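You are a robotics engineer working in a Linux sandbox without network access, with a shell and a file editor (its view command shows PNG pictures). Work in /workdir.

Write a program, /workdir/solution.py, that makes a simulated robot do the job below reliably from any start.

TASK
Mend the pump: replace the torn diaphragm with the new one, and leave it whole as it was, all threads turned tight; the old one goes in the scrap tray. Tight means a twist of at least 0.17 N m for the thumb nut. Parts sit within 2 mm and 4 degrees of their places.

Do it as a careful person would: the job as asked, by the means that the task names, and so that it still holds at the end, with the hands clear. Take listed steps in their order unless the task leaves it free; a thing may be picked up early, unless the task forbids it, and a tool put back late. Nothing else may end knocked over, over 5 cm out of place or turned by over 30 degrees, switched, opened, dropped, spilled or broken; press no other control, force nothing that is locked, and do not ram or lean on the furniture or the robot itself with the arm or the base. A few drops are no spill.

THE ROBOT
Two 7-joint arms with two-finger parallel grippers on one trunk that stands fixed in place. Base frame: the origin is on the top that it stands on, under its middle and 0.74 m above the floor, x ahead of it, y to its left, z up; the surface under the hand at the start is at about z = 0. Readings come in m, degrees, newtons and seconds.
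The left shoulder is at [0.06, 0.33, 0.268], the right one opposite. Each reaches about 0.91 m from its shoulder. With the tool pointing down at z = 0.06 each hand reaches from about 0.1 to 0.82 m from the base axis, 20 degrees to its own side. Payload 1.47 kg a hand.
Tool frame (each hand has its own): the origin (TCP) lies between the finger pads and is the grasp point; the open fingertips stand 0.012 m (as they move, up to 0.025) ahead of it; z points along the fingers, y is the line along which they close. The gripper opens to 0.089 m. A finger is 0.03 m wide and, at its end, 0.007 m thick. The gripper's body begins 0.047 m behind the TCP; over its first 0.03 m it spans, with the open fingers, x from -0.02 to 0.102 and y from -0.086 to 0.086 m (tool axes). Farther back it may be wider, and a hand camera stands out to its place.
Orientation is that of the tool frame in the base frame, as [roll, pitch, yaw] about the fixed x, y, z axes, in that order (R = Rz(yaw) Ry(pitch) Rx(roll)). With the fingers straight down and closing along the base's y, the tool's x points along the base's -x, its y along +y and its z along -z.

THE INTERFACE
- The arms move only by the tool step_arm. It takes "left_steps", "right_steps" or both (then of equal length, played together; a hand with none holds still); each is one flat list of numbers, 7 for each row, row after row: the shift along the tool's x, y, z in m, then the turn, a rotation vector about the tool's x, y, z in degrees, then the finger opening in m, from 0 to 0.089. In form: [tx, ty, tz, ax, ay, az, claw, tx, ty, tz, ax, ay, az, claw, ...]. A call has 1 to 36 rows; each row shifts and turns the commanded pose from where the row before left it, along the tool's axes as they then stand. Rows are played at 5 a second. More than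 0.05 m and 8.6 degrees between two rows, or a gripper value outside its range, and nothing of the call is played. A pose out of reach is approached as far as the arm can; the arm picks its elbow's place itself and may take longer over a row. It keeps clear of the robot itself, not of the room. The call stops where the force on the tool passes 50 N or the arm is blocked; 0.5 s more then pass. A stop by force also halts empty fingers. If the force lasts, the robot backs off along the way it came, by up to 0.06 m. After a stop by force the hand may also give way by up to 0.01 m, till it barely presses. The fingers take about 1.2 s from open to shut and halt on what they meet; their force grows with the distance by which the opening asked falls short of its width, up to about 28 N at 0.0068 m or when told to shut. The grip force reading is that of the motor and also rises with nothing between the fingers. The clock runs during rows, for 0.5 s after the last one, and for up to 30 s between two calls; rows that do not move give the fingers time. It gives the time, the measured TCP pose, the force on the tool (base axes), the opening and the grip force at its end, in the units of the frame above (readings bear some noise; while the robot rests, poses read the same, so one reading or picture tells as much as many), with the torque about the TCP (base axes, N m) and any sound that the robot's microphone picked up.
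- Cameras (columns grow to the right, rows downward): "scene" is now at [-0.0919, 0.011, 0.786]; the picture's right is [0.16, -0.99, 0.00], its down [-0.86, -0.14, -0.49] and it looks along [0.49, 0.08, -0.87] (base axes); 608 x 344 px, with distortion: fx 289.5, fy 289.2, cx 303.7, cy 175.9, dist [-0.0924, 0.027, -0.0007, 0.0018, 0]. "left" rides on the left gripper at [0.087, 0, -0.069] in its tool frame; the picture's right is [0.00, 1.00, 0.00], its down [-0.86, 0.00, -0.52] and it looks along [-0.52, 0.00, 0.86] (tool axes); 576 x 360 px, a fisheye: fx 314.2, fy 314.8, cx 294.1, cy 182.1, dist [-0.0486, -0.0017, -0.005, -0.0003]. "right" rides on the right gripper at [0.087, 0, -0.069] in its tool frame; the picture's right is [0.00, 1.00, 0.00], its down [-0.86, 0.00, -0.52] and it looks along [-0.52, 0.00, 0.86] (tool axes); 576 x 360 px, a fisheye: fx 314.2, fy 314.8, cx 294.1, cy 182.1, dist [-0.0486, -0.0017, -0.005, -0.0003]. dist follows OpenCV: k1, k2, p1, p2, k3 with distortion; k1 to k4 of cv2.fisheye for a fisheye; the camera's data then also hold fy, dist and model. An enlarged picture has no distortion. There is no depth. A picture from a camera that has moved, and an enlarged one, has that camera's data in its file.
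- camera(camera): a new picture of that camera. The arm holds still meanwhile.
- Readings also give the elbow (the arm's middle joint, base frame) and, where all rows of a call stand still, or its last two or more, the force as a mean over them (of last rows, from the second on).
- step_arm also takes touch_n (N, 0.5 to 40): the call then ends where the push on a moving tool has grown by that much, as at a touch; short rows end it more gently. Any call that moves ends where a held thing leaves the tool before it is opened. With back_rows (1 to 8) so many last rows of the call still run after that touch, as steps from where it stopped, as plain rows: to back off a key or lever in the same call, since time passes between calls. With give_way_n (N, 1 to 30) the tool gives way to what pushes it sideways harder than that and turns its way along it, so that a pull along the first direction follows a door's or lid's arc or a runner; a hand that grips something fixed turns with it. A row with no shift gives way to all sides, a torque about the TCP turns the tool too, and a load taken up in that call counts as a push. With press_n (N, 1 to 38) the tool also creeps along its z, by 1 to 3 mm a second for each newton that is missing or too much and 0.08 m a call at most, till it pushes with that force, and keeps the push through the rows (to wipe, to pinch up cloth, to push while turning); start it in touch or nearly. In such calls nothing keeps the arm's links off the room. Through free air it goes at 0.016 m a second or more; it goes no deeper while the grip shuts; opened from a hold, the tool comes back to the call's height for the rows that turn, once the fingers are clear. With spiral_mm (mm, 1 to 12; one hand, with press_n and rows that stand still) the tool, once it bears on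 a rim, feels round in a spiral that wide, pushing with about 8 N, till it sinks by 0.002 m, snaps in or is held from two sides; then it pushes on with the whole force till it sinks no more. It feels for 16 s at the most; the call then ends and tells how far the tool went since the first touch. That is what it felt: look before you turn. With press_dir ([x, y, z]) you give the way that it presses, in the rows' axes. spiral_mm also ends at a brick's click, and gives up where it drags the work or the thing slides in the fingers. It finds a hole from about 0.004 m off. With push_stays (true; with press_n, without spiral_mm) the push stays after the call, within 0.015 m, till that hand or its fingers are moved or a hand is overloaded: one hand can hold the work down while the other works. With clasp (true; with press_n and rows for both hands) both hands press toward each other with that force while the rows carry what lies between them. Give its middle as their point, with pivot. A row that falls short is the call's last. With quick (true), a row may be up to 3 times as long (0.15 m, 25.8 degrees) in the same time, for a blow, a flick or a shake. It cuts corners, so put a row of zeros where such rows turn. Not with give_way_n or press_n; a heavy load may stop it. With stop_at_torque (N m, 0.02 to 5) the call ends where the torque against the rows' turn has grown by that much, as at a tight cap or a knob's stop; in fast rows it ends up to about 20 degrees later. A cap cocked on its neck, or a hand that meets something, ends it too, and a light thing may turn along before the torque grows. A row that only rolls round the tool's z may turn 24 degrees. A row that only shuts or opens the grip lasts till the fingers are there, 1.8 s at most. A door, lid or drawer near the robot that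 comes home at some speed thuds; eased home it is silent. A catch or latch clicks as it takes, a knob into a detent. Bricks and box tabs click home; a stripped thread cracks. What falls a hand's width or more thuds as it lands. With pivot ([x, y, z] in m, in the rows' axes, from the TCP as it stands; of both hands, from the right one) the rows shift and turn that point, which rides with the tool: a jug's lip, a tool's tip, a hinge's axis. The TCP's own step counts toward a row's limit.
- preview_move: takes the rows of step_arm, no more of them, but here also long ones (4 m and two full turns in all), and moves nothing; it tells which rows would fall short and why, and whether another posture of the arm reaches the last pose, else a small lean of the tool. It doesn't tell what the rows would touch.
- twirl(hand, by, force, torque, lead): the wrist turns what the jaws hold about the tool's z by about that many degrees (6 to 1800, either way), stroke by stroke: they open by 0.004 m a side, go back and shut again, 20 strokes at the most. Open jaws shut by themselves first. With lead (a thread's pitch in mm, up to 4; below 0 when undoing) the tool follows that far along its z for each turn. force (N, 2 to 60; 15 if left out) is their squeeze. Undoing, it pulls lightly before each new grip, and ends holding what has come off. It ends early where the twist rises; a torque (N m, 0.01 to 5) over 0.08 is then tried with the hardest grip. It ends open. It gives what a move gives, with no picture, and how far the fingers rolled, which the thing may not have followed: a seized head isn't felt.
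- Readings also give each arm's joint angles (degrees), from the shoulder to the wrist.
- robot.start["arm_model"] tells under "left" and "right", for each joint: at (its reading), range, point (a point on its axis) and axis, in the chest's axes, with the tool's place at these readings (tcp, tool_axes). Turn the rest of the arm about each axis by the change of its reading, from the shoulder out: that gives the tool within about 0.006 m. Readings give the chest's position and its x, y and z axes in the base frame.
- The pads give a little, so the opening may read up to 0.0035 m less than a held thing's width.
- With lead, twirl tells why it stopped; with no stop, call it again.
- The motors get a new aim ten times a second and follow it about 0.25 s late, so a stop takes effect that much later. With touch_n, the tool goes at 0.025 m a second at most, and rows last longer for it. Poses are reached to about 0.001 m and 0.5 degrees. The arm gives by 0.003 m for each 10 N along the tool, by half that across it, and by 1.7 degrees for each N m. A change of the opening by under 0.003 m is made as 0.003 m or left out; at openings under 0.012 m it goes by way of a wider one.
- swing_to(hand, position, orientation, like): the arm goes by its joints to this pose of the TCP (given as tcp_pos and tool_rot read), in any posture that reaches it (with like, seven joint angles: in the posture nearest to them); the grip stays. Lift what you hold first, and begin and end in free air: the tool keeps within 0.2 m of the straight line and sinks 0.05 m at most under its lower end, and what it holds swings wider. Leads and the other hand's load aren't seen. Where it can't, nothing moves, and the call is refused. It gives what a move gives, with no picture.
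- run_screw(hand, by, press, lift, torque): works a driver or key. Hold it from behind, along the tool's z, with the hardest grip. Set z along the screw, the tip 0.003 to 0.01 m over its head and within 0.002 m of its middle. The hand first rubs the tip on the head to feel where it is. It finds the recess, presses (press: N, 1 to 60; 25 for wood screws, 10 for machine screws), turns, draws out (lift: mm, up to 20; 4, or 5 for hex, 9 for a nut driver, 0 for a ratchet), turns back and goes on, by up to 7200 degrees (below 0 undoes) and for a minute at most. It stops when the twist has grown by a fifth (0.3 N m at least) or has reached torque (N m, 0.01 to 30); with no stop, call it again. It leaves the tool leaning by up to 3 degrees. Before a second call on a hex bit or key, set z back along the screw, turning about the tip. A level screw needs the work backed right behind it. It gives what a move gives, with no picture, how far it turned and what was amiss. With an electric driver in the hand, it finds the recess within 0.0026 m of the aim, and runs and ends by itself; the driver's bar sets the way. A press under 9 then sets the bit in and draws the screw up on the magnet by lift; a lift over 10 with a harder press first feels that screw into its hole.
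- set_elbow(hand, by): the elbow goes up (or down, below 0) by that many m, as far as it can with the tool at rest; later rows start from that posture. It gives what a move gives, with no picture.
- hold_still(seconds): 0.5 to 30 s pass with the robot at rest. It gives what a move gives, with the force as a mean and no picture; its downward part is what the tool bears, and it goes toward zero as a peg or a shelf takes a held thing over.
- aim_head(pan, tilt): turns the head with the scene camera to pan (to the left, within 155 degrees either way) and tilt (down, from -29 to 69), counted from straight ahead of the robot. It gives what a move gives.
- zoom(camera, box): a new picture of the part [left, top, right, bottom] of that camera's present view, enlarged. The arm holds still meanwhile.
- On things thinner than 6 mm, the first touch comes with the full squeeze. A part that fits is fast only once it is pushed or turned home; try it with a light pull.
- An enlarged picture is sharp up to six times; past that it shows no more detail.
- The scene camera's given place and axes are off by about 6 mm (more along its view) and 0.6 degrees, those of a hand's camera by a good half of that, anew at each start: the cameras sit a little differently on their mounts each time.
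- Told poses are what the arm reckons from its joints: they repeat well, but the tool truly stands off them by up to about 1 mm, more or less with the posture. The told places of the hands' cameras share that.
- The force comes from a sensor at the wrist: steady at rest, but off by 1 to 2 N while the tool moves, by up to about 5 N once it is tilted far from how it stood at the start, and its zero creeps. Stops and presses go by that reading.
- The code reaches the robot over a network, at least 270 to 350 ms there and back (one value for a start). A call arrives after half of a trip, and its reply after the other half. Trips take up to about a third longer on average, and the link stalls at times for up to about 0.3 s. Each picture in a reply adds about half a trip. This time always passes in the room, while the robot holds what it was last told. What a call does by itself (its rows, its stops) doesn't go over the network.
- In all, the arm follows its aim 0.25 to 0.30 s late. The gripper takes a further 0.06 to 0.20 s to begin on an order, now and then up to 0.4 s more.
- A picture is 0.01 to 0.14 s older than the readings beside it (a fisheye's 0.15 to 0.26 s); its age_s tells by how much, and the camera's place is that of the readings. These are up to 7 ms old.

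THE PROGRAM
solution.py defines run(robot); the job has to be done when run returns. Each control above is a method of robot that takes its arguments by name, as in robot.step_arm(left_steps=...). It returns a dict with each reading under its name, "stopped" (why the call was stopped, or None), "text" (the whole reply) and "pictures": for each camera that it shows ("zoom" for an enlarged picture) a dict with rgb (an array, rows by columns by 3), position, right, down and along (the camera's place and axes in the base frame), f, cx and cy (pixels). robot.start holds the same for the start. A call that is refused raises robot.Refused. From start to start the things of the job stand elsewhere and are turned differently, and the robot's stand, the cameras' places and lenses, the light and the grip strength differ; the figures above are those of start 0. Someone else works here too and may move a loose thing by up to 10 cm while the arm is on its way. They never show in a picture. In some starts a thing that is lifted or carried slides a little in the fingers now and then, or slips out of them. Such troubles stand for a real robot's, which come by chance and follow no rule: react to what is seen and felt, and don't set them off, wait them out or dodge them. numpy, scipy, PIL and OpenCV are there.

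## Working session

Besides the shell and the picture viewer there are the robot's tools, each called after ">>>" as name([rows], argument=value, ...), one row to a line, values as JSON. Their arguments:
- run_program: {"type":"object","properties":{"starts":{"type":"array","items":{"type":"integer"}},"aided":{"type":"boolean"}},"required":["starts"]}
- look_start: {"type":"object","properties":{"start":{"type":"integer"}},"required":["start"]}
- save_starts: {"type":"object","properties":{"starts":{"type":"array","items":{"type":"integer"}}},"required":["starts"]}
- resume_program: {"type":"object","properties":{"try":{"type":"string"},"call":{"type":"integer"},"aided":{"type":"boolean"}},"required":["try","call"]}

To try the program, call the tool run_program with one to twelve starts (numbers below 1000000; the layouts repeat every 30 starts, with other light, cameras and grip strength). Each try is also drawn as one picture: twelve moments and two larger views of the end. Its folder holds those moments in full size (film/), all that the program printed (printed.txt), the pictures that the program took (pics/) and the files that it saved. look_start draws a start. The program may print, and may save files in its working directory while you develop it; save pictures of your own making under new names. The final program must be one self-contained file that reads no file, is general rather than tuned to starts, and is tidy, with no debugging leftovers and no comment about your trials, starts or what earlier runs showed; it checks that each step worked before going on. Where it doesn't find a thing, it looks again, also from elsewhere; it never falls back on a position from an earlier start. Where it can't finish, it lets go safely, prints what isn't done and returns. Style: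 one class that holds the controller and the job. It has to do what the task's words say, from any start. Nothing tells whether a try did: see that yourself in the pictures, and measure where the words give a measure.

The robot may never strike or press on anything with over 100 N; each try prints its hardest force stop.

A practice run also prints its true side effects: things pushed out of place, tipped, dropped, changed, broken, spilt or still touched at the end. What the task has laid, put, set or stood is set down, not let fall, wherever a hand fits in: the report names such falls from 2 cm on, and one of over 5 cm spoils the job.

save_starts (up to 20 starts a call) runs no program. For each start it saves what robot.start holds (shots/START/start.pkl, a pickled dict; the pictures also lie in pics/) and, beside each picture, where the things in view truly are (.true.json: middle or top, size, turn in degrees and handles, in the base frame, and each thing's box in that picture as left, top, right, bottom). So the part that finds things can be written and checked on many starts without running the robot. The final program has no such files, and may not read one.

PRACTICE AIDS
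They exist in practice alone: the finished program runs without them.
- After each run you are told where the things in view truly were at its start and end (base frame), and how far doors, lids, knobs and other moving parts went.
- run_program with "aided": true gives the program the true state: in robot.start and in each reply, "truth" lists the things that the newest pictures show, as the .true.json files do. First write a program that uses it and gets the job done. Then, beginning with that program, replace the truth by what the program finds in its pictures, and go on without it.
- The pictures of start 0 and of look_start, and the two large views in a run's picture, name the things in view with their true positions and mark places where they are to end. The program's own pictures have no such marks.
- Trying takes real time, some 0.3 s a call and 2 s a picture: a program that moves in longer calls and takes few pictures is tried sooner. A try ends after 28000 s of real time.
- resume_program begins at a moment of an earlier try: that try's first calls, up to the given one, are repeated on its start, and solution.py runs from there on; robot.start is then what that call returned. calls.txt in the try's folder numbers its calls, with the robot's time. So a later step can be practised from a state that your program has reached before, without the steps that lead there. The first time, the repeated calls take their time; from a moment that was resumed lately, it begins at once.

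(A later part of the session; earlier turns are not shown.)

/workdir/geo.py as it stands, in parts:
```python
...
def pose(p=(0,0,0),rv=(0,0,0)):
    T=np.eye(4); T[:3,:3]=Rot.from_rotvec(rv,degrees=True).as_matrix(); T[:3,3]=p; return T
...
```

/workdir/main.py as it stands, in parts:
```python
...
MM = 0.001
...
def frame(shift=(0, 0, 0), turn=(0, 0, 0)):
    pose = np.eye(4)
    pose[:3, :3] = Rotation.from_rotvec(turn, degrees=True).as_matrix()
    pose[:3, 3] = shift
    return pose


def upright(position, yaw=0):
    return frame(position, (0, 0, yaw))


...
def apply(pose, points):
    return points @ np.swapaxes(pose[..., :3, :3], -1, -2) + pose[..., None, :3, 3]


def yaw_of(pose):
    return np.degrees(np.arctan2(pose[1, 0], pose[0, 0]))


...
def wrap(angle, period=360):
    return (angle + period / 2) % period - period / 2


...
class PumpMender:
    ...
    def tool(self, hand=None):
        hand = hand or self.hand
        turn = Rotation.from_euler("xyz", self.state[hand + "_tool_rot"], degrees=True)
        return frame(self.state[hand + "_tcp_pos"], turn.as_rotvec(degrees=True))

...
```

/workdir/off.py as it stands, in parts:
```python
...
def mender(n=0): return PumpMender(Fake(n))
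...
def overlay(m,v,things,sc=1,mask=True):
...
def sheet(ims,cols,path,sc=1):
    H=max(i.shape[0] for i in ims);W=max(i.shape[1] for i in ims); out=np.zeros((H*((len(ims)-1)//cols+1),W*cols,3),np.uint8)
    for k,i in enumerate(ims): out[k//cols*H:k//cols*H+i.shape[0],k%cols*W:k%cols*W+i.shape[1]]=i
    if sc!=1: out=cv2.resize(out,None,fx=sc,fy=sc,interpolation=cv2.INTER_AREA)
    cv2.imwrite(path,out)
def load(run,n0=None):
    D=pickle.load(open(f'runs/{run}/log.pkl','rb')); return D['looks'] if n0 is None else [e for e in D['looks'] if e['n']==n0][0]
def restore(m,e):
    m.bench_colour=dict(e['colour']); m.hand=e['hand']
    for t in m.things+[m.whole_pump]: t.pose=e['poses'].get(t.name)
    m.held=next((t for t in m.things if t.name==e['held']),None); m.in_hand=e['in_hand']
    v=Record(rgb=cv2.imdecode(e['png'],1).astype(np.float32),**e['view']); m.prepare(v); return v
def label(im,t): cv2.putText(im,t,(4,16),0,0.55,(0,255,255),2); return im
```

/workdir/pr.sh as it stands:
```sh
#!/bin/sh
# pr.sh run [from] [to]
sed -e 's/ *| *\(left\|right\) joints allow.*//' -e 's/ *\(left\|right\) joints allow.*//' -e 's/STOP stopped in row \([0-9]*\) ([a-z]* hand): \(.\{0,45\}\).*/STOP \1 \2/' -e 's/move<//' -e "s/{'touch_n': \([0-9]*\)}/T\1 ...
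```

```bash
cd /workdir && grep -n "left the\|slid" runs/014_start*/printed.txt | cut -c1-330; W=230 ./pr.sh 014_start2 160 | grep -v swing_back | head -120
```

```text
runs/014_start1/printed.txt:105: 91  180.1 r move<lift<unscrew (299.2 -59.7 150.4 y-158.8 t0.1) F[0.2, 0.1, -0.3] Tz0.01 g0.0/11 w150 {'touch_n': 10} STOP stopped in row 3 (right hand): the held thing left the tool; the commanded pose is now the measured one right joints allow a turn about the tool's z of: [360.0, -30.0]
runs/014_start1/printed.txt:106:The first thumb nut has left the fingers.
runs/014_start2/printed.txt:166:The first thumb nut has slid in the fingers.
runs/014_start2/printed.txt:284:The torn diaphragm has slid in the fingers.
runs/014_start2/printed.txt:301:The torn diaphragm has slid in the fingers.
runs/014_start2/printed.txt:318:The torn diaphragm has slid in the fingers.
runs/014_start2/printed.txt:335:The torn diaphragm has slid in the fingers.
runs/014_start2/printed.txt:353:The torn diaphragm has slid in the fingers.
160  315.6 r jaws<grasp<unscrew (248.0 98.7 120.6 y-62.2 t0.1) F[-1.1, -0.5, 0.1] Tz-0.01 g24.8/28 w-133
161  319.1 r roll<unscrew<take (248.0 98.4 120.7 y-122.2 t0.4) F[0.2, 0.8, -1.4] Tz-0.02 g24.8/28 w151
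164  325.6 r jaws<grasp<unscrew (248.0 98.8 121.9 y-62.8 t0.1) F[0.7, 0.4, -0.2] Tz-0.01 g24.8/28 w-133
165  329.2 r roll<unscrew<take (248.1 98.6 122.1 y-122.8 t0.4) F[0.3, 1.5, -2.8] Tz-0.02 g24.8/28 w152
168  335.9 r jaws<grasp<unscrew (248.1 98.4 123.4 y-65.0 t0.2) F[0.2, -0.2, 0.0] Tz-0.01 g23.2/28 w-136
169  339.4 r roll<unscrew<take (248.0 98.2 123.5 y-125.1 t0.3) F[0.3, 1.2, -3.5] Tz-0.02 g23.2/28 w151
170  340.9 r lift<holds_fast (248.0 98.2 123.5 y-125.2 t0.3) F[-0.1, -0.2, 0.1] Tz0.02 g23.2/28 w151 T4 STOP 4 the force on the tool changed by as much as w
171  342.1 r holds_fast<unscrew (248.0 98.2 123.5 y-125.2 t0.3) F[0.0, 0.2, -0.1] Tz0.02 g23.2/27 w151
174  348.7 r jaws<grasp<unscrew (248.1 98.5 123.4 y-66.4 t0.1) F[0.5, 0.3, 0.1] Tz-0.02 g24.3/28 w-137
175  352.3 r roll<unscrew<take (248.1 98.2 123.6 y-126.3 t0.2) F[1.0, 0.8, -1.6] Tz0.01 g24.3/28 w151
176  353.8 r lift<holds_fast (248.1 98.2 123.6 y-126.5 t0.2) F[0.3, -0.3, -0.1] Tz0.01 g24.3/28 w151 T4 STOP 3 the force on the tool changed by as much as w
177  354.9 r holds_fast<unscrew (248.1 98.2 123.6 y-126.0 t0.1) F[0.3, -0.2, -0.1] Tz-0.03 g24.3/28 w151
180  361.6 r jaws<grasp<unscrew (248.2 98.1 124.2 y-67.4 t0.2) F[0.6, 0.1, 0.0] Tz-0.02 g24.8/28 w-138
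181  365.2 r roll<unscrew<take (247.8 98.0 124.7 y-127.2 t0.2) F[0.2, -0.1, -0.8] Tz-0.01 g24.8/28 w152
182  367.1 r lift<holds_fast (247.6 98.1 128.9 y-127.4 t0.2) F[0.2, 0.1, -0.6] Tz-0.01 g24.8/28 w152 T4
184 look take_hold<unscrew<take valve_pla(248 70 60 y-90 t0) pump_head(248 70 79 y-90 t0) thumb_nut(248 99 106 y139 t0)
      settle second thumb nut (247.0 97.6 99.9 y0.0 t0.0) -> (247.0 97.5 99.9 y0.0 t0.0) a=0.63 [0.0s]
      take_hold in_hand (0.9 0.0 28.9 y-127.4 t0.2) [0.1s]
185  371.0 r lift<unscrew (247.6 98.8 150.4 y-127.4 t0.2) F[0.2, 0.0, -0.7] Tz0.00 g24.8/28 w155 T10
      free_place (272.2 -146.4 0.0 y-142.6 t0.0) [0.4s]
186  376.0 r travel<carry_over (273.5 -147.5 151.1 y90.2 t0.2) F[0.1, 0.0, -0.5] Tz-0.01 g24.8/28 w83
187  377.5 r travel<carry_over (271.3 -147.0 68.5 y89.9 t0.5) F[0.2, -0.1, -0.5] Tz-0.01 g24.8/28 w84
189 look check_hold<carry_over<put_on_bench thumb_nut(271 -146 47 y-4 t0)
      settle second thumb nut (271.5 -146.1 39.9 y-142.7 t0.3) -> (271.5 -146.1 39.9 y-142.7 t0.3) a=0.56 [0.0s]
      check_hold True in_hand (0.9 0.0 28.9 y-127.4 t0.2) a=0.63 [0.0s]
190  380.6 r carry_over<put_on_bench (272.5 -148.1 68.7 y89.9 t0.3) F[0.1, 0.0, -0.5] Tz-0.01 g24.8/28 w85
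191  383.4 r lift<lower_onto (272.1 -147.6 32.8 y90.0 t0.3) F[0.0, 0.1, -0.6] Tz-0.01 g24.8/28 w85 T4
192  385.5 r lift<lower_onto (272.2 -147.4 29.9 y90.0 t0.3) F[-0.2, 0.0, 0.5] Tz-0.01 g24.8/28 w83 T4 STOP 6 the force on the tool changed by as much as w
      lower_onto 1.0 mm [0.0s]
193  387.0 r jaws<let_go<set_down (272.2 -147.4 29.8 y90.0 t0.3) F[0.0, 0.1, -0.1] Tz-0.01 g40.0/0 w83
194  389.4 r lift<travel (272.3 -147.5 151.0 y90.0 t0.2) F[0.1, 0.1, -0.2] Tz-0.02 g73.9/0 w80
195  391.6 r travel<take_from_pump (247.2 70.3 149.2 y90.3 t0.4) F[-0.1, 0.6, 0.0] Tz0.00 g73.9/0 w56
196  392.9 r travel<take_from_pump (248.6 68.5 118.6 y90.4 t0.4) F[0.2, 0.0, -0.1] Tz-0.02 g73.9/0 w58
197  394.1 r reach_down<take_from_pump (247.9 70.0 118.8 y90.0 t0.3) F[0.1, 0.2, -0.3] Tz-0.01 g73.9/0 w57
198  396.2 r reach_down<take_from_pump (248.1 69.4 95.4 y90.1 t0.4) F[0.2, 0.0, -0.2] Tz-0.01 g73.9/0 w58 T5
199  398.4 r jaws<grasp<take_from_pump (248.1 69.5 95.7 y90.1 t0.4) F[0.2, 0.0, 0.3] Tz0.00 g54.1/28 w58
201 look take_hold<take_from_pump<take valve_pla(248 70 60 y-90 t0) pump_head(248 70 79 y-90 t0)
      settle pump head (248.7 69.6 70.0 y0.2 t0.0) -> (248.5 69.3 70.0 y0.2 t0.0) a=0.43 [0.0s]
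      take_hold in_hand (-0.3 0.5 25.7 y89.9 t0.4) [0.1s]
202  403.4 r lift<take_from_pump (248.1 69.6 150.3 y90.0 t0.4) F[0.1, 0.0, -1.0] Tz-0.01 g54.1/27 w56 T10
      free_place (356.2 -206.4 0.0 y0.1 t0.0) [0.3s]
203  406.7 r travel<carry_over (357.3 -206.4 151.3 y90.2 t0.4) F[0.1, 0.1, -1.2] Tz-0.01 g54.1/28 w92
204  408.2 r travel<carry_over (356.3 -205.7 65.6 y90.2 t0.4) F[-0.1, 0.3, -1.1] Tz-0.01 g54.1/28 w89
206 look check_hold<carry_over<put_on_bench pump_head(357 -206 48 y-90 t0)
      settle pump head (356.8 -206.1 40.2 y0.3 t0.1) -> (356.7 -205.9 40.2 y0.3 t0.1) a=0.39 [0.0s]
      check_hold True in_hand (-0.3 0.5 25.7 y89.9 t0.4) a=0.43 [0.0s]
207  411.5 r carry_over<put_on_bench (355.2 -206.1 65.2 y89.8 t0.3) F[0.3, 0.0, -1.2] Tz-0.01 g54.1/28 w89
208  414.1 r lift<lower_onto (355.0 -206.7 30.2 y89.7 t0.4) F[0.0, 0.2, -1.1] Tz-0.01 g54.1/28 w80 T4
209  416.3 r lift<lower_onto (354.9 -206.4 26.1 y89.7 t0.4) F[0.1, 0.2, -0.4] Tz-0.01 g54.1/28 w77 T4 STOP 7 the force on the tool changed by as much as w
      lower_onto 0.4 mm [0.0s]
210  417.9 r jaws<let_go<set_down (355.9 -206.2 26.1 y89.7 t0.4) F[0.2, 0.0, -0.3] Tz-0.01 g73.6/0 w76
211  420.4 r lift<travel (355.2 -206.4 150.4 y89.7 t0.4) F[0.0, 0.0, -0.3] Tz-0.02 g73.6/0 w92
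212  422.9 r travel<take_from_pump (246.7 70.2 148.6 y90.4 t0.2) F[0.3, 0.3, -0.4] Tz-0.01 g73.6/0 w55
213  424.2 r travel<take_from_pump (249.0 68.8 111.4 y90.3 t0.4) F[0.2, -0.1, -0.2] Tz0.00 g73.6/0 w57
214  425.4 r reach_down<take_from_pump (248.1 69.2 111.4 y90.3 t0.4) F[0.0, 0.0, -0.2] Tz-0.01 g73.6/0 w57
215  428.2 r reach_down<take_from_pump (247.8 69.9 74.8 y90.3 t0.2) F[0.1, -0.1, -0.1] Tz-0.01 g73.6/0 w59 T5
216  430.6 r jaws<grasp<take_from_pump (247.8 69.7 74.8 y90.0 t0.2) F[-0.1, 0.0, 0.1] Tz-0.01 g54.1/28 w59
218 look take_hold<take_from_pump<take valve_pla(247 70 60 y-90 t0) pump_valv(247 81 72 y-90 t0) pump_valv(247 58 72 y-90 t0)
      settle valve plate (247.7 69.6 50.0 y0.2 t0.0) -> (247.4 69.7 50.0 y0.3 t0.0) a=0.40 [0.0s]
      take_hold in_hand (0.1 -0.4 24.8 y89.7 t0.2) [0.1s]
219  436.5 r lift<take_from_pump (247.6 69.4 148.4 y90.0 t0.2) F[-0.1, -0.2, -1.1] Tz0.00 g54.1/28 w54 T10
      free_place (356.2 261.6 0.0 y60.3 t0.0) [0.3s]
220  439.3 r travel<carry_over (356.0 263.1 150.9 y149.9 t0.4) F[0.2, 0.0, -0.8] Tz-0.01 g54.1/27 w104
221  440.9 r travel<carry_over (356.3 261.2 64.9 y150.3 t0.4) F[0.1, -0.1, -0.9] Tz-0.01 g54.1/28 w107
223 look check_hold<carry_over<put_on_bench valve_pla(357 262 52 y-30 t1) pump_valv(347 268 64 y-30 t1) pump_valv(367 256 64 y-30 t1)
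      settle valve plate (356.1 260.9 40.4 y60.6 t0.2) -> (356.0 261.0 40.4 y60.6 t0.2) a=0.41 [0.0s]
      check_hold True in_hand (0.1 -0.4 24.8 y89.7 t0.2) a=0.40 [0.1s]
224  443.8 r carry_over<put_on_bench (356.9 261.9 64.5 y149.8 t0.1) F[-0.1, -0.2, -1.1] Tz-0.02 g54.1/27 w107
225  446.6 r lift<lower_onto (357.3 261.4 29.2 y149.8 t0.1) F[0.4, 0.1, -1.0] Tz-0.01 g54.1/27 w108 T4
226  449.5 r lift<lower_onto (357.3 261.7 23.3 y149.8 t0.2) F[0.1, 0.1, -0.2] Tz0.00 g54.1/28 w108 T4 STOP 10 the force on the tool changed by as much as w
      lower_onto -1.5 mm [0.0s]
227  451.0 r jaws<let_go<set_down (357.3 261.6 23.2 y149.8 t0.2) F[0.1, 0.0, -0.3] Tz-0.01 g73.6/0 w108
228  453.5 r lift<travel (356.3 261.4 150.1 y149.8 t0.2) F[0.1, -0.1, -0.4] Tz-0.01 g32.0/0 w105
229  456.1 r travel<take_from_pump (248.1 69.3 149.7 y90.1 t0.2) F[-0.3, -0.1, -0.4] Tz-0.02 g32.0/0 w54
230  457.5 r travel<take_from_pump (248.5 69.7 96.5 y90.3 t0.4) F[0.3, 0.1, -0.8] Tz-0.01 g32.0/0 w57
231  458.6 r reach_down<take_from_pump (248.3 69.8 96.8 y90.3 t0.2) F[0.2, -0.1, -0.3] Tz-0.01 g32.0/0 w57
232  460.5 r reach_down<take_from_pump (248.3 69.7 77.3 y90.3 t0.5) F[0.1, -0.1, -0.2] Tz0.00 g32.0/0 w58 T5
233  462.0 r jaws<grasp<take_from_pump (248.2 69.7 77.3 y90.3 t0.5) F[0.1, -0.1, -0.2] Tz0.00 g16.0/28 w58
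235 look take_hold<take_from_pump<take torn_diap(247 70 53 y-90 t0)
      settle torn diaphragm (249.7 67.1 46.0 y0.2 t0.0) -> (249.5 68.1 46.0 y0.2 t0.0) a=0.22 [0.0s]
      take_hold in_hand (-1.9 1.5 31.3 y90.1 t0.5) [0.1s]
236  467.9 r lift<take_from_pump (248.2 70.2 149.5 y90.2 t0.3) F[0.4, 0.0, -0.6] Tz0.00 g16.0/28 w54 T10
237  473.5 r travel<carry_over (239.5 -54.7 149.4 y-74.9 t0.7) F[0.2, 0.0, -0.5] Tz-0.01 g16.0/28 w-83
238  475.0 r travel<carry_over (238.8 -55.0 74.8 y-75.2 t0.6) F[0.1, -0.2, -0.4] Tz-0.02 g16.0/27 w-81
240 look check_hold<carry_over<put_in_tray torn_diap(238 -52 50 y105 t0) scrap_tra(238 -50 11 y22 t0)
      settle torn diaphragm (237.0 -53.6 44.0 y-165.2 t0.1) -> (238.5 -54.3 44.0 y-165.2 t0.1) a=0.40 [0.0s]
The torn diaphragm has slid in the fingers.
      check_hold True in_hand (-6.5 1.5 38.5 y90.1 t3.6) a=0.25 [0.1s]
241  478.3 r carry_over<put_in_tray (239.9 -56.4 82.4 y-75.1 t3.7) F[0.1, 0.0, -0.4] Tz-0.01 g16.0/28 w-83
243 look put_in_tray<bring thumb_nut(272 -147 8 y-4 t0) torn_diap(239 -56 57 y105 t3) scrap_tra(238 -50 11 y22 t0)
      settle scrap tray (246.8 -45.9 0.0 y67.5 t0.0) -> (246.3 -46.0 0.0 y67.8 t0.0) a=0.13 [0.0s]
      candidates scrap tray (246.3 -46.0 0.0 y67.8 t0.0) l=0.26 a=0.13 [0.4s]
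244  485.2 r lift<travel (239.2 -57.1 350.7 y-75.1 t3.6) F[0.2, 0.1, -0.4] Tz0.00 g16.0/28 w-88
245  491.0 r travel<rest (331.2 -420.1 348.0 y110.1 t0.1) F[0.0, 0.3, -0.8] Tz0.00 g16.0/28 w108
247 look search<put_in_tray<bring thumb_nut(272 -147 8 y-4 t0) thumb_nut(345 -110 8 y53 t0)
      settle scrap tray (237.3 -53.5 0.0 y20.0 t0.0) -> (237.7 -53.1 0.0 y21.0 t0.0) a=0.47 [0.0s]
      settle scrap tray (264.1 -36.3 0.0 y80.0 t0.0) -> (264.1 -36.6 0.0 y79.7 t0.0) a=0.14 [0.0s]
      settle scrap tray (280.8 -92.8 0.0 y57.5 t0.0) -> (281.2 -92.7 0.0 y57.6 t0.0) a=0.12 [0.0s]
      candidates scrap tray (237.7 -53.1 0.0 y21.0 t0.0) l=0.99 a=0.47 (264.1 -36.6 0.0 y79.7 t0.0) l=0.67 a=0.14 (281.2 -92.7 0.0 y57.6 t0.0) l=0.31 a=0.12 [0.8s]
248  498.9 r travel<carry_over (240.2 -56.8 348.3 y-75.1 t3.5) F[0.2, -0.1, -0.3] Tz0.00 g16.0/28 w-88
249  502.4 r travel<carry_over (240.5 -56.0 83.9 y-75.0 t3.6) F[0.1, -0.1, -0.5] Tz-0.01 g16.0/28 w-83
251 look check_hold<carry_over<put_in_tray torn_diap(240 -55 58 y105 t3) scrap_tra(238 -50 11 y22 t0)
      settle torn diaphragm (238.2 -52.6 45.0 y-165.1 t0.0) -> (238.9 -52.4 45.0 y-165.1 t0.0) a=0.37 [0.0s]
The torn diaphragm has slid in the fingers.
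      check_hold True in_hand (-5.9 1.5 37.8 y90.1 t3.3) a=0.27 [0.2s]
252  505.7 r carry_over<put_in_tray (239.5 -56.8 82.3 y-75.1 t3.3) F[0.0, -0.3, -0.8] Tz0.00 g16.0/28 w-83
254 look put_in_tray<bring thumb_nut(272 -147 8 y-4 t0) torn_diap(239 -55 57 y105 t2) scrap_tra(238 -50 11 y22 t0)
      settle scrap tray (246.8 -46.4 0.0 y67.5 t0.0) -> (246.5 -46.3 0.0 y67.4 t0.0) a=0.12 [0.0s]
      candidates scrap tray (246.5 -46.3 0.0 y67.4 t0.0) l=0.27 a=0.12 [0.5s]
255  512.6 r lift<travel (239.0 -56.4 349.5 y-75.0 t3.1) F[0.1, 0.0, -0.4] Tz-0.01 g16.0/28 w-88
256  518.3 r travel<rest (330.5 -419.9 351.4 y110.3 t0.4) F[0.2, 0.3, -0.4] Tz-0.02 g16.0/28 w108
258 look search<put_in_tray<bring thumb_nut(272 -147 8 y-4 t0) thumb_nut(345 -110 8 y53 t0)
      settle scrap tray (237.7 -53.1 0.0 y20.0 t0.0) -> (237.8 -53.1 0.0 y21.0 t0.0) a=0.47 [0.0s]
      settle scrap tray (264.7 -29.1 0.0 y62.5 t0.0) -> (264.6 -29.0 0.0 y62.0 t0.0) a=0.12 [0.0s]
      settle scrap tray (281.1 -92.4 0.0 y57.5 t0.0) -> (281.4 -92.4 0.0 y57.4 t0.0) a=0.12 [0.0s]
      candidates scrap tray (237.8 -53.1 0.0 y21.0 t0.0) l=0.99 a=0.47 (264.6 -29.0 0.0 y62.0 t0.0) l=0.56 a=0.12 (281.4 -92.4 0.0 y57.4 t0.0) l=0.32 a=0.12 [1.0s]
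259  526.3 r travel<carry_over (241.6 -56.7 350.7 y-75.0 t3.4) F[0.1, -0.2, -0.4] Tz0.00 g16.0/28 w-89
260  529.9 r travel<carry_over (239.7 -56.5 82.9 y-75.0 t3.5) F[0.2, 0.0, -0.3] Tz-0.01 g16.0/28 w-84
262 look check_hold<carry_over<put_in_tray torn_diap(239 -56 58 y105 t3) scrap_tra(238 -50 11 y22 t0)
      settle torn diaphragm (237.4 -53.5 44.7 y-165.2 t0.3) -> (238.2 -53.3 44.7 y-165.2 t0.3) a=0.38 [0.0s]
```

```bash
cd /workdir && W=230 ./pr.sh 014_start2 112 145 | grep -v swing_back; W=230 ./pr.sh 014_start6 190 | grep -v swing_back | head -70
```

```text
112  223.8 r travel<carry_over (106.7 162.8 69.7 y120.2 t0.6) F[0.5, 0.4, -0.5] Tz0.00 g23.2/28 w23
114 look check_hold<carry_over<put_on_bench thumb_nut(107 163 45 y54 t0)
      settle first thumb nut (105.8 164.6 40.9 y-92.0 t0.6) -> (105.7 164.6 40.9 y-92.0 t0.6) a=0.41 [0.0s]
      check_hold True in_hand (2.4 0.1 28.8 y-147.7 t0.1) a=0.48 [0.1s]
115  226.9 r carry_over<put_on_bench (105.4 163.5 68.3 y119.9 t0.2) F[0.1, -0.1, -0.7] Tz0.00 g23.2/28 w23
116  229.5 r lift<lower_onto (105.2 163.4 33.5 y119.9 t0.2) F[0.1, -0.1, -0.6] Tz-0.01 g23.2/28 w21 T4
117  231.5 r lift<lower_onto (105.2 163.6 32.0 y119.9 t0.1) F[0.3, 0.1, 0.2] Tz0.00 g23.2/28 w21 T4 STOP 5 the force on the tool changed by as much as w
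      lower_onto 3.2 mm [0.0s]
118  233.5 r lift<set_down (105.0 163.6 69.1 y119.9 t0.1) F[0.0, 0.1, -0.6] Tz-0.01 g23.2/28 w23
      free_place (260.2 249.6 0.0 y-92.3 t0.0) [0.5s]
119  235.0 r lift<travel (105.0 163.4 68.7 y119.9 t0.1) F[0.1, 0.1, -0.6] Tz-0.02 g23.2/28 w23   right hand out of reach, approached as far as the arm can: row 1 (row 1: the arm would meet the other arm; short by 0.016 m and 0.0 d
120  236.2 r travel<carry_over (112.4 167.2 72.2 y119.9 t0.1) F[0.2, 0.2, -0.5] Tz-0.01 g23.2/28 w24   right hand out of reach, approached as far as the arm can: row 1 (row 1: the arm would meet the robot's body; short by 0.019 m 
121  237.3 r travel<carry_over (112.6 167.2 72.2 y119.9 t0.1) F[0.2, 0.0, -0.5] Tz-0.01 g23.2/27 w24   right hand out of reach, approached as far as the arm can: row 1 (row 1: the arm would meet the robot's body; short by 0.028 m 
122  238.3 r lift<travel (112.5 167.3 78.7 y119.8 t0.1) F[0.2, -0.1, -0.5] Tz-0.01 g23.2/28 w25   right hand out of reach, approached as far as the arm can: row 1 (row 1: the arm would meet the other arm; short by 0.013 m and 0.0 
123  239.5 r travel<carry_over (113.6 167.3 79.2 y119.8 t0.1) F[0.2, 0.1, -0.7] Tz-0.01 g23.2/28 w25   right hand out of reach, approached as far as the arm can: row 1 (row 1: the arm would meet the robot's body; short by 0.025 m 
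124  240.7 r travel<carry_over (113.6 167.2 79.1 y119.9 t0.1) F[0.1, 0.1, -0.6] Tz-0.01 g23.2/27 w25   right hand out of reach, approached as far as the arm can: row 1 (row 1: the arm would meet the robot's body; short by 0.028 m 
125  241.8 r lift<travel (113.6 167.2 79.1 y119.9 t0.1) F[0.2, 0.1, -0.7] Tz-0.01 g23.2/28 w25   right hand out of reach, approached as far as the arm can: row 1 (row 1: the arm would meet the other arm; short by 0.018 m and 0.0 d
126  243.4 r travel<carry_over (138.3 181.1 90.8 y119.9 t0.1) F[0.1, 0.1, -0.6] Tz-0.01 g23.2/28 w24   right hand out of reach, approached as far as the arm can: row 2 (row 2: the arm would meet the other arm; short by 0.022 m and
127  245.2 r travel<carry_over (260.8 247.7 67.6 y119.9 t0.2) F[0.0, 0.2, -0.7] Tz-0.01 g23.2/28 w34
129 look check_hold<carry_over<put_on_bench thumb_nut(261 247 44 y53 t0)
      settle first thumb nut (260.0 248.5 39.5 y-92.4 t0.2) -> (259.9 248.6 39.5 y-92.4 t0.2) a=0.36 [0.0s]
      check_hold True in_hand (2.4 0.1 28.8 y-147.7 t0.1) a=0.48 [0.1s]
130  248.2 r carry_over<put_on_bench (261.1 247.8 69.1 y119.9 t0.2) F[0.0, -0.1, -0.6] Tz-0.01 g23.2/28 w34
131  251.2 r lift<lower_onto (261.4 248.4 32.8 y119.9 t0.1) F[0.1, 0.1, -0.5] Tz-0.01 g23.2/28 w33 T4
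132  252.9 r lift<lower_onto (261.7 248.5 32.5 y119.9 t0.1) F[0.1, 0.3, 0.1] Tz-0.01 g23.2/28 w33 T4 STOP 4 the force on the tool changed by as much as w
      lower_onto 3.7 mm [0.0s]
133  254.8 r lift<set_down (261.5 248.0 69.7 y119.9 t0.1) F[0.2, 0.0, -0.8] Tz-0.01 g23.2/28 w34
      free_place (344.2 -110.4 0.0 y-92.3 t0.0) [0.4s]
134  257.2 r lift<travel (261.2 248.1 149.1 y119.9 t0.1) F[0.1, 0.0, -0.7] Tz-0.01 g23.2/28 w36
135  260.9 r travel<carry_over (346.2 -113.1 150.3 y119.9 t0.2) F[0.2, 0.2, -0.5] Tz-0.01 g23.2/28 w90
136  262.4 r travel<carry_over (345.6 -112.2 68.9 y120.5 t0.2) F[0.1, 0.1, -0.6] Tz-0.01 g23.2/27 w86
138 look check_hold<carry_over<put_on_bench thumb_nut(346 -112 45 y54 t0)
      settle first thumb nut (344.4 -110.1 40.0 y-91.9 t0.1) -> (344.4 -110.1 40.0 y-91.9 t0.1) a=0.36 [0.0s]
The first thumb nut has slid in the fingers.
      check_hold True in_hand (-0.1 0.1 31.5 y-147.7 t0.1) a=0.56 [0.1s]
139  265.6 r carry_over<put_on_bench (344.2 -110.3 71.3 y119.9 t0.2) F[0.2, 0.2, -0.6] Tz0.00 g23.2/28 w85
140  268.2 r lift<lower_onto (344.4 -110.3 35.2 y119.9 t0.2) F[0.0, 0.0, -0.5] Tz0.00 g23.2/28 w80 T4
141  270.4 r lift<lower_onto (344.6 -110.4 31.6 y119.9 t0.2) F[0.2, 0.0, -0.1] Tz0.00 g23.2/27 w79 T4 STOP 6 the force on the tool changed by as much as w
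      lower_onto 0.1 mm [0.0s]
142  271.9 r jaws<let_go<set_down (344.6 -110.4 31.5 y119.9 t0.2) F[0.1, 0.0, -0.2] Tz-0.01 g40.3/0 w79
143  274.2 r lift<travel (344.3 -110.1 150.6 y119.9 t0.2) F[0.3, -0.1, -0.5] Tz-0.01 g40.3/0 w89
144  276.3 r travel<straddle (247.8 98.7 148.9 y119.8 t0.3) F[0.1, 0.1, -0.1] Tz-0.01 g40.3/0 w48
145  279.2 r roll<straddle<unscrew (248.4 97.9 148.8 y-78.4 t0.1) F[0.2, 0.1, -0.3] Tz-0.01 g40.3/0 w-147
```

```bash
cd /workdir && ls runs/014_start2 && sed -n 1,12p runs/014_start2/calls.txt | cut -c1-300; grep -h -o "STOP stopped.*joints allow" runs/014_start*/printed.txt | sed 's/[0-9.]\+/N/g' | sort | uniq -c; grep -h "STOP" runs/01[0-3]*/printed.txt | cut -c1-600 | head -8
```

```text
calls.txt
film
film.png
log.pkl
pics
printed.txt
solution.py
1 1.6 s step_arm
2 9.7 s step_arm
3 10.8 s step_arm
4 14.3 s step_arm
5 16.3 s step_arm
6 17.8 s aim_head
7 18.2 s camera
8 18.7 s zoom
9 30.1 s step_arm
10 32.0 s step_arm
11 33.5 s hold_still
12 33.9 s zoom
      1 STOP stopped in row N (left hand): the force on the tool changed by as much as was asked; the commanded pose now lies on the row's line, as far along as t left joints allow
      9 STOP stopped in row N (left hand): the force on the tool changed by as much as was asked; the commanded pose now lies on the row's line, as far along as th left joints allow
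      2 STOP stopped in row N (right hand): the force on the tool changed by as much as was asked; the commanded pose now lies on the row's line, as far along as  right joints allow
     25 STOP stopped in row N (right hand): the force on the tool changed by as much as was asked; the commanded pose now lies on the row's line, as far along as t right joints allow
      1 STOP stopped in row N (right hand): the held thing left the tool; the commanded pose is now the measured one right joints allow
```

```bash
cd /workdir && grep -h -o "stopped in row.*" runs/0*/printed.txt | sed 's/[0-9.]\+/N/g' | cut -c1-420 | sort | uniq -c | sort -rn | head -20; ls runs; ls dev
```

```text
     25 stopped in row N (right hand): the force on the tool changed by as much as was asked; the commanded pose now lies on the row's line, as far along as t right joints allow a turn about the tool's z of: [N, -N]
     15 stopped in row N (left hand): the force on the tool changed by as much as was asked; the commanded pose now lies on the row's line, as far along as the tool got
      9 stopped in row N (left hand): the force on the tool changed by as much as was asked; the commanded pose now lies on the row's line, as far along as th left joints allow a turn about the tool's z of: [N, -N]
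      7 stopped in row N (left hand): the force on the tool changed by as much as was asked; the commanded pose now lies on the row's line, as far along as the tool got"]
      6 stopped in row N (left hand): the force on the tool changed
      4 stopped in row N (left hand): the torque grew by the amount 
      2 stopped in row N (right hand): the force on the tool changed by as much as was asked; the commanded pose now lies on the row's line, as far along as  right joints allow a turn about the tool's z of: [N, -N]
      2 stopped in row N (left hand): the force on the tool changed 
      1 stopped in row N (right hand): the held thing left the tool; the commanded pose is now the measured one right joints allow a turn about the tool's z of: [N, -N]
      1 stopped in row N (left hand): the torque grew by the amount asked; the commanded pose is now the measured one']
      1 stopped in row N (left hand): the torque grew by the amount
      1 stopped in row N (left hand): the held thing left the tool; the commanded pose is now the measured one']
      1 stopped in row N (left hand): the held thing left the tool; 
      1 stopped in row N (left hand): the force on the tool changed by as much as was asked; the commanded pose now lies on the row's line, as far along as t left joints allow a turn about the tool's z of: [N, -N]
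003_start0
004_start0
005_start0
006_start0
007_start0
008_start0
009_start0
010_start0
011_start0
012_start0
013_start25
014_start1
014_start2
014_start6
base.py
e1.py
e10.py
e11.py
e2.py
e3.py
e4.py
e5.py
e6.py
e7.py
e8.py
e9.py
log.py
trace.py
```

```bash
cd /workdir && cat > o4.py <<'EOF'
from off import *
import sys
for run in sys.argv[1:]:
  for e in load(run):
    if not (e['held'] or 'take_hold' in e['who']) or e['view']['camera']=='scene': continue
    T=e['view']['tool']
    best=min(e['truth'],key=lambda t: norm(np.array(t['centre'])-(T[:3,3]-(0,0,.022)))+('valve'==t['name'][-5:])*1,default=None)
    if best is None: continue
    p=apply(inv(T),np.array([best['centre']]))[0]*1e3
    print(run,e['n'],e['who'][:22],best['name'],p.round(1),'tilt',best['tilt'],'yaw rel',round(wrap(best['yaw']-yaw_of(T)),1), 'est',None if e['in_hand'] is None or not e['held'] else (e['in_hand'][:3,3]*1e3).round(1))
print(best)
EOF
python3 o4.py 014_start2 014_start6
```

```text
014_start2 91 take_hold<unscrew<take thumb nut [-0.9  0.5 24.8] tilt 0 yaw rel -66.3 est None
014_start2 96 check_hold<carry_over< thumb nut [-0.3  0.1 24.9] tilt 0 yaw rel -66.3 est [ 2.4  0.1 28.8]
014_start2 105 check_hold<carry_over< thumb nut [ 0.2  0.5 24.4] tilt 0 yaw rel -66.3 est [ 2.4  0.1 28.8]
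014_start2 114 check_hold<carry_over< thumb nut [ 0.4  0.5 24.7] tilt 0 yaw rel -66.3 est [ 2.4  0.1 28.8]
014_start2 129 check_hold<carry_over< thumb nut [ 0.6  0.3 24.3] tilt 0 yaw rel -66.9 est [ 2.4  0.1 28.8]
014_start2 138 check_hold<carry_over< thumb nut [-0.   0.6 23.8] tilt 0 yaw rel -66.4 est [ 2.4  0.1 28.8]
014_start2 184 take_hold<unscrew<take thumb nut [-0.9  0.1 22.8] tilt 0 yaw rel -93.6 est None
014_start2 189 check_hold<carry_over< thumb nut [ 1.  -0.5 21.8] tilt 0 yaw rel -93.9 est [ 0.9  0.  28.9]
014_start2 201 take_hold<take_from_pu pump head [ 0.4 -0.  16.7] tilt 0 yaw rel 179.9 est None
014_start2 206 check_hold<carry_over< pump head [-0.2  0.7 17.9] tilt 0 yaw rel 179.8 est [-0.3  0.5 25.7]
014_start2 218 take_hold<take_from_pu valve plate [ 0.4 -0.8 14.8] tilt 0 yaw rel -180.0 est None
014_start2 223 check_hold<carry_over< valve plate [-0.2  1.  13.2] tilt 1 yaw rel 179.7 est [ 0.1 -0.4 24.8]
014_start2 235 take_hold<take_from_pu torn diaphragm [ 0.1 -1.1 24.3] tilt 0 yaw rel 179.7 est None
014_start2 240 check_hold<carry_over< torn diaphragm [-3.1  0.1 25.3] tilt 0 yaw rel -179.9 est [-1.9  1.5 31.3]
014_start2 243 put_in_tray<bring torn diaphragm [-2.9  0.4 25.5] tilt 3 yaw rel -179.9 est [-6.5  1.5 38.5]
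014_start2 251 check_hold<carry_over< torn diaphragm [-2.9  0.3 25.7] tilt 3 yaw rel -180.0 est [-6.5  1.5 38.5]
014_start2 254 put_in_tray<bring torn diaphragm [-3.1  0.2 25.2] tilt 2 yaw rel -180.0 est [-5.9  1.5 37.8]
014_start2 262 check_hold<carry_over< torn diaphragm [-2.3  0.6 24.7] tilt 3 yaw rel -179.9 est [-5.9  1.5 37.8]
014_start2 265 put_in_tray<bring torn diaphragm [-2.1  0.3 24.7] tilt 2 yaw rel -179.9 est [-5.2  1.5 37. ]
014_start2 273 check_hold<carry_over< torn diaphragm [-2.9  0.7 24.9] tilt 3 yaw rel 179.8 est [-5.2  1.5 37. ]
014_start2 276 put_in_tray<bring torn diaphragm [-2.8  0.7 24.7] tilt 5 yaw rel -179.7 est [-7.1  1.5 38.9]
014_start2 284 check_hold<carry_over< torn diaphragm [-2.9  0.4 24.9] tilt 5 yaw rel -180.0 est [-7.1  1.5 38.9]
014_start2 287 put_in_tray<bring torn diaphragm [-2.9  0.4 24.9] tilt 13 yaw rel -179.8 est [-5.9  1.5 35.8]
014_start6 90 take_hold<unscrew<take thumb nut [-0.8 -0.3 23.8] tilt 1 yaw rel 52.3 est None
014_start6 95 check_hold<carry_over< thumb nut [-0.2  0.2 24.4] tilt 1 yaw rel 53.0 est [ 1.5 -0.1 28.9]
014_start6 104 check_hold<carry_over< thumb nut [-0.3 -0.7 23.9] tilt 1 yaw rel 52.8 est [ 1.5 -0.1 28.9]
014_start6 113 check_hold<carry_over< thumb nut [-0.1 -0.3 24.3] tilt 0 yaw rel 52.8 est [ 1.5 -0.1 28.9]
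014_start6 122 check_hold<carry_over< thumb nut [-0.5 -0.5 24.2] tilt 0 yaw rel 53.0 est [ 1.5 -0.1 28.9]
014_start6 131 check_hold<carry_over< thumb nut [-0.9 -0.4 24.2] tilt 0 yaw rel 52.9 est [ 1.5 -0.1 28.9]
014_start6 140 check_hold<carry_over< thumb nut [-0.9  0.1 23.7] tilt 1 yaw rel 53.7 est [ 1.5 -0.1 28.9]
{'name': 'thumb nut', 'centre': [0.296, 0.2, 0.045], 'size': [0.025, 0.025, 0.015], 'yaw': -36.0, 'tilt': 1, 'foot_top_z': [0.037, 0.052]}
```

```bash
cd /workdir && cat > o5.py <<'EOF'
from off import *
m=mender(); ims=[]
for n,ih in ((235,(0.1,0,31.3)),(240,(-3,0,32)),(251,(-3,0,32))):
    e=load('014_start2',n); v=restore(m,e)
    T=v.tool@frame(np.array(ih)*MM,(180,0,0))
    ims.append(label(overlay(m,v,[(m.old,T)],sc=2),str(n)))
sheet(ims,3,'pics/a.png',0.7)
print(ims[0].shape)
EOF
python3 o5.py
```

```text
(1152, 1152, 3)
```

View /workdir/pics/a.png

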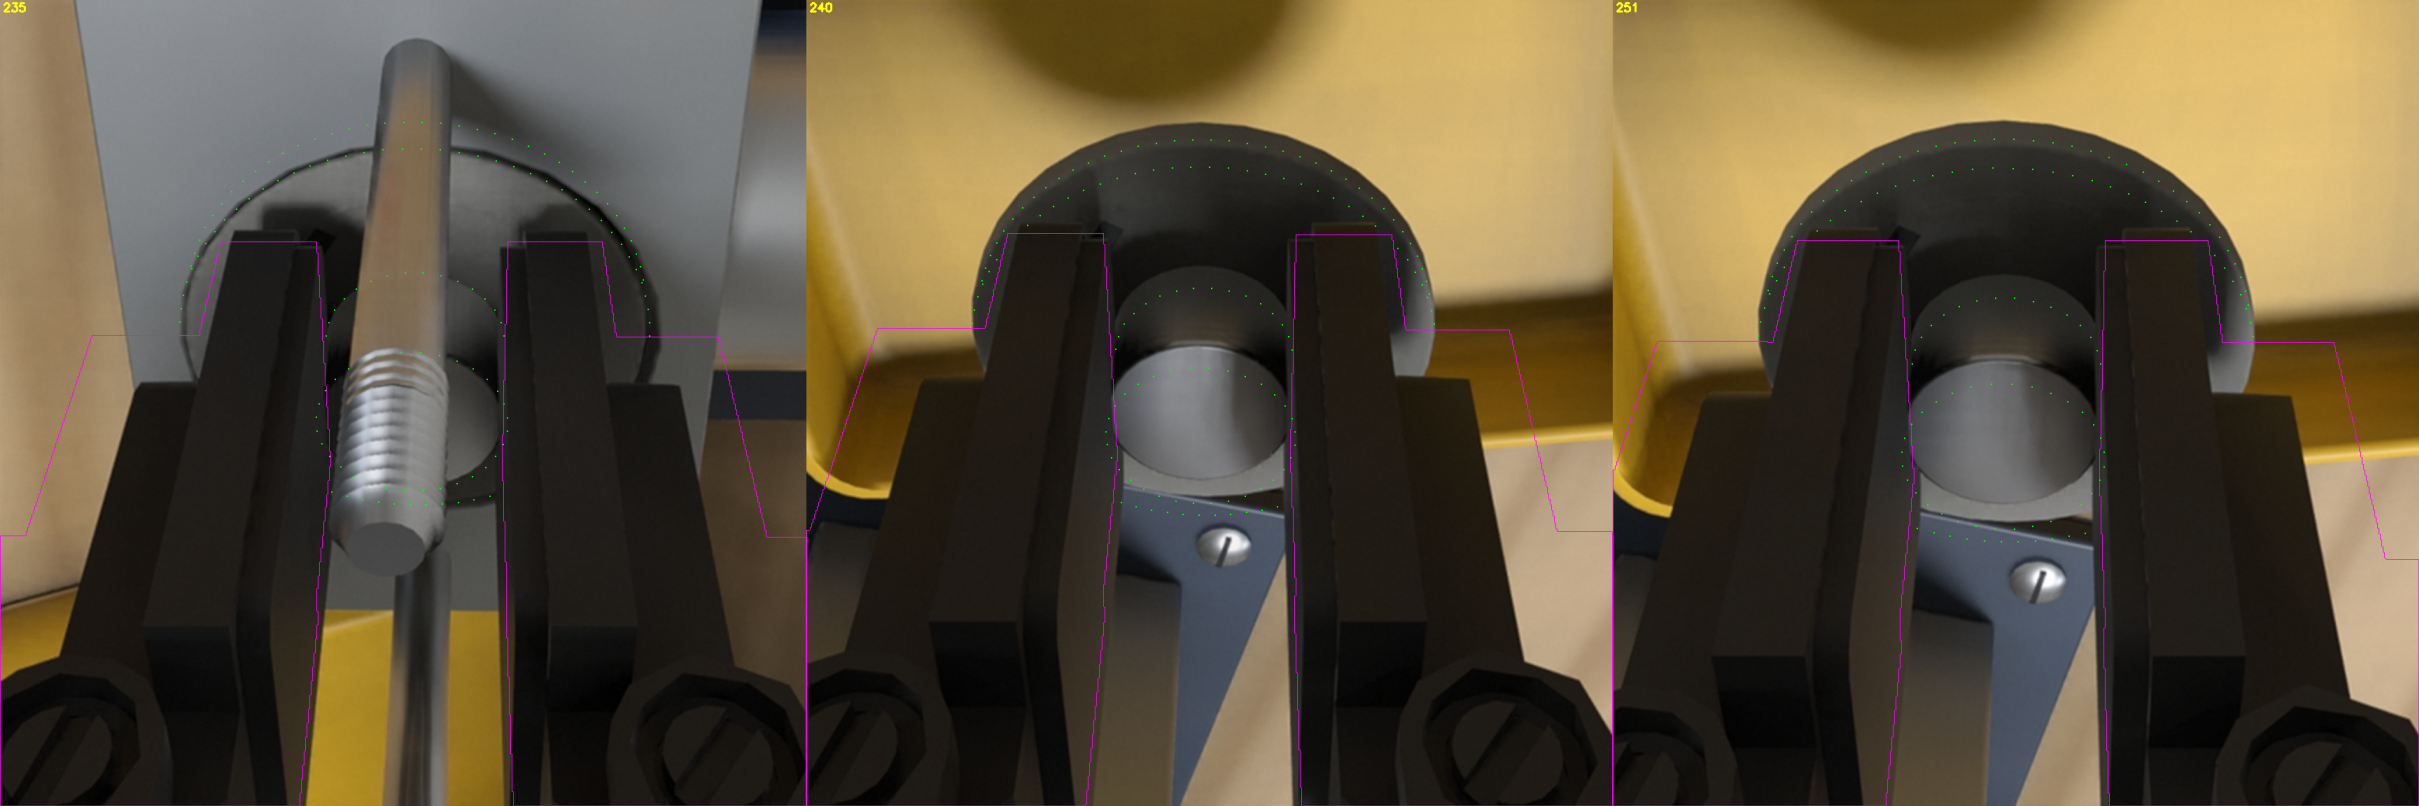

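```bash
cd /workdir && cat > o5.py <<'EOF'
from off import *
m=mender(); ims=[]
for n in (240,243,287):
    e=load('014_start2',n); v=restore(m,e)
    print(e['truth'], e['view']['tool'][:3,3], e['view']['pose'][:3,3], m.pump.pose[:3,3])
    tr=[t for t in e['truth'] if 'scrap' in t['name']][0]
    ims.append(label(overlay(m,v,[(m.pump,m.pump.pose),(m.tray,upright((*tr['centre'][:2],0),tr['yaw']))],sc=2),str(n)))
sheet(ims,3,'pics/a.png',0.7)
EOF
python3 o5.py; grep -n "survey" runs/014_start2/printed.txt | tail -3 | cut -c1-200; cat runs/014_start2/pics/240_zoom.json
```

```text
[{'name': 'new diaphragm', 'centre': [0.187, 0.179, 0.007], 'size': [0.042, 0.042, 0.014], 'yaw': -161.0, 'tilt': 0, 'foot_top_z': [0.0, 0.014]}, {'name': 'valve plate', 'centre': [0.358, 0.263, 0.01], 'size': [0.074, 0.054, 0.02], 'yaw': -30.0, 'tilt': 0, 'foot_top_z': [0.0, 0.02]}, {'name': 'pump head', 'centre': [0.356, -0.206, 0.009], 'size': [0.1, 0.054, 0.018], 'yaw': -90.0, 'tilt': 0, 'foot_top_z': [0.0, 0.018]}, {'name': 'thumb nut', 'centre': [0.272, -0.147, 0.008], 'size': [0.025, 0.025, 0.015], 'yaw': -4.0, 'tilt': 0, 'foot_top_z': [0.0, 0.015]}, {'name': 'thumb nut', 'centre': [0.345, -0.11, 0.008], 'size': [0.025, 0.025, 0.015], 'yaw': 53.0, 'tilt': 0, 'foot_top_z': [0.0, 0.015]}, {'name': 'torn diaphragm', 'centre': [0.238, -0.052, 0.05], 'size': [0.042, 0.042, 0.014], 'yaw': 105.0, 'tilt': 0, 'foot_top_z': [0.043, 0.057]}, {'name': 'scrap tray', 'centre': [0.238, -0.05, 0.011], 'size': [0.11, 0.085, 0.022], 'yaw': 22.0, 'tilt': 0, 'foot_top_z': [0.0, 0.022]}] [ 0.2387 -0.0548  0.0753] [ 0.2564 -0.137   0.1421] [0.2482 0.0696 0.    ]
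[{'name': 'new diaphragm', 'centre': [0.187, 0.179, 0.007], 'size': [0.042, 0.042, 0.014], 'yaw': -161.0, 'tilt': 0, 'foot_top_z': [0.0, 0.014]}, {'name': 'valve plate', 'centre': [0.358, 0.263, 0.01], 'size': [0.074, 0.054, 0.02], 'yaw': -30.0, 'tilt': 0, 'foot_top_z': [0.0, 0.02]}, {'name': 'pump head', 'centre': [0.356, -0.206, 0.009], 'size': [0.1, 0.054, 0.018], 'yaw': -90.0, 'tilt': 0, 'foot_top_z': [0.0, 0.018]}, {'name': 'thumb nut', 'centre': [0.272, -0.147, 0.008], 'size': [0.025, 0.025, 0.015], 'yaw': -4.0, 'tilt': 0, 'foot_top_z': [0.0, 0.015]}, {'name': 'thumb nut', 'centre': [0.345, -0.11, 0.008], 'size': [0.025, 0.025, 0.015], 'yaw': 53.0, 'tilt': 0, 'foot_top_z': [0.0, 0.015]}, {'name': 'torn diaphragm', 'centre': [0.239, -0.056, 0.057], 'size': [0.042, 0.042, 0.014], 'yaw': 105.0, 'tilt': 3, 'foot_top_z': [0.049, 0.065]}, {'name': 'scrap tray', 'centre': [0.238, -0.05, 0.011], 'size': [0.11, 0.085, 0.022], 'yaw': 22.0, 'tilt': 0, 'foot_top_z': [0.0, 0.022]}] [ 0.2396 -0.0571  0.0826] [ 0.2564 -0.1356  0.154 ] [0.2482 0.0696 0.    ]
[{'name': 'new diaphragm', 'centre': [0.187, 0.179, 0.007], 'size': [0.042, 0.042, 0.014], 'yaw': -161.0, 'tilt': 0, 'foot_top_z': [0.0, 0.014]}, {'name': 'valve plate', 'centre': [0.358, 0.263, 0.01], 'size': [0.074, 0.054, 0.02], 'yaw': -30.0, 'tilt': 0, 'foot_top_z': [0.0, 0.02]}, {'name': 'pump head', 'centre': [0.356, -0.206, 0.009], 'size': [0.1, 0.054, 0.018], 'yaw': -90.0, 'tilt': 0, 'foot_top_z': [0.0, 0.018]}, {'name': 'pump valve', 'centre': [0.348, 0.268, 0.022], 'size': [0.014, 0.014, 0.016], 'yaw': -30.0, 'tilt': 0, 'foot_top_z': [0.014, 0.03]}, {'name': 'pump valve', 'centre': [0.368, 0.257, 0.022], 'size': [0.014, 0.014, 0.016], 'yaw': -30.0, 'tilt': 0, 'foot_top_z': [0.014, 0.03]}, {'name': 'thumb nut', 'centre':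 [0.272, -0.147, 0.008], 'size': [0.025, 0.025, 0.015], 'yaw': -4.0, 'tilt': 0, 'foot_top_z': [0.0, 0.015]}, {'name': 'thumb nut', 'centre': [0.345, -0.11, 0.008], 'size': [0.025, 0.025, 0.015], 'yaw': 53.0, 'tilt': 0, 'foot_top_z': [0.0, 0.015]}, {'name': 'torn diaphragm', 'centre': [0.239, -0.053, 0.055], 'size': [0.042, 0.042, 0.014], 'yaw': 105.0, 'tilt': 13, 'foot_top_z': [0.043, 0.067]}, {'name': 'scrap tray', 'centre': [0.238, -0.05, 0.011], 'size': [0.11, 0.085, 0.022], 'yaw': 22.0, 'tilt': 0, 'foot_top_z': [0.0, 0.022]}] [ 0.2383 -0.0498  0.0799] [ 0.2508 -0.1146  0.1646] [0.2482 0.0696 0.    ]
58: 46   85.3 r move<travel<survey (248.3 70.5 150.5 y-56.6 t0.3) F[0.2, -0.1, -0.2] Tz-0.01 g88.8/0 w-122   right joints allow a turn about the tool's z of: [50.0, -290.0]
59: 48 look survey<get_bearings valve_pla(248 70 60 y-90 t0) pump_head(248 70 79 y-90 t0) thumb_nut(248 99 95 y-90 t0) thumb_nut(248 41 95 y-90 t0)
61:      survey pump (248.2 69.6 0.0 y0.2 t0.0) mount [ 84.5808   3.7411 -66.057 ] [1.8s]cat: runs/014_start2/pics/240_zoom.json: No such file or directory
```

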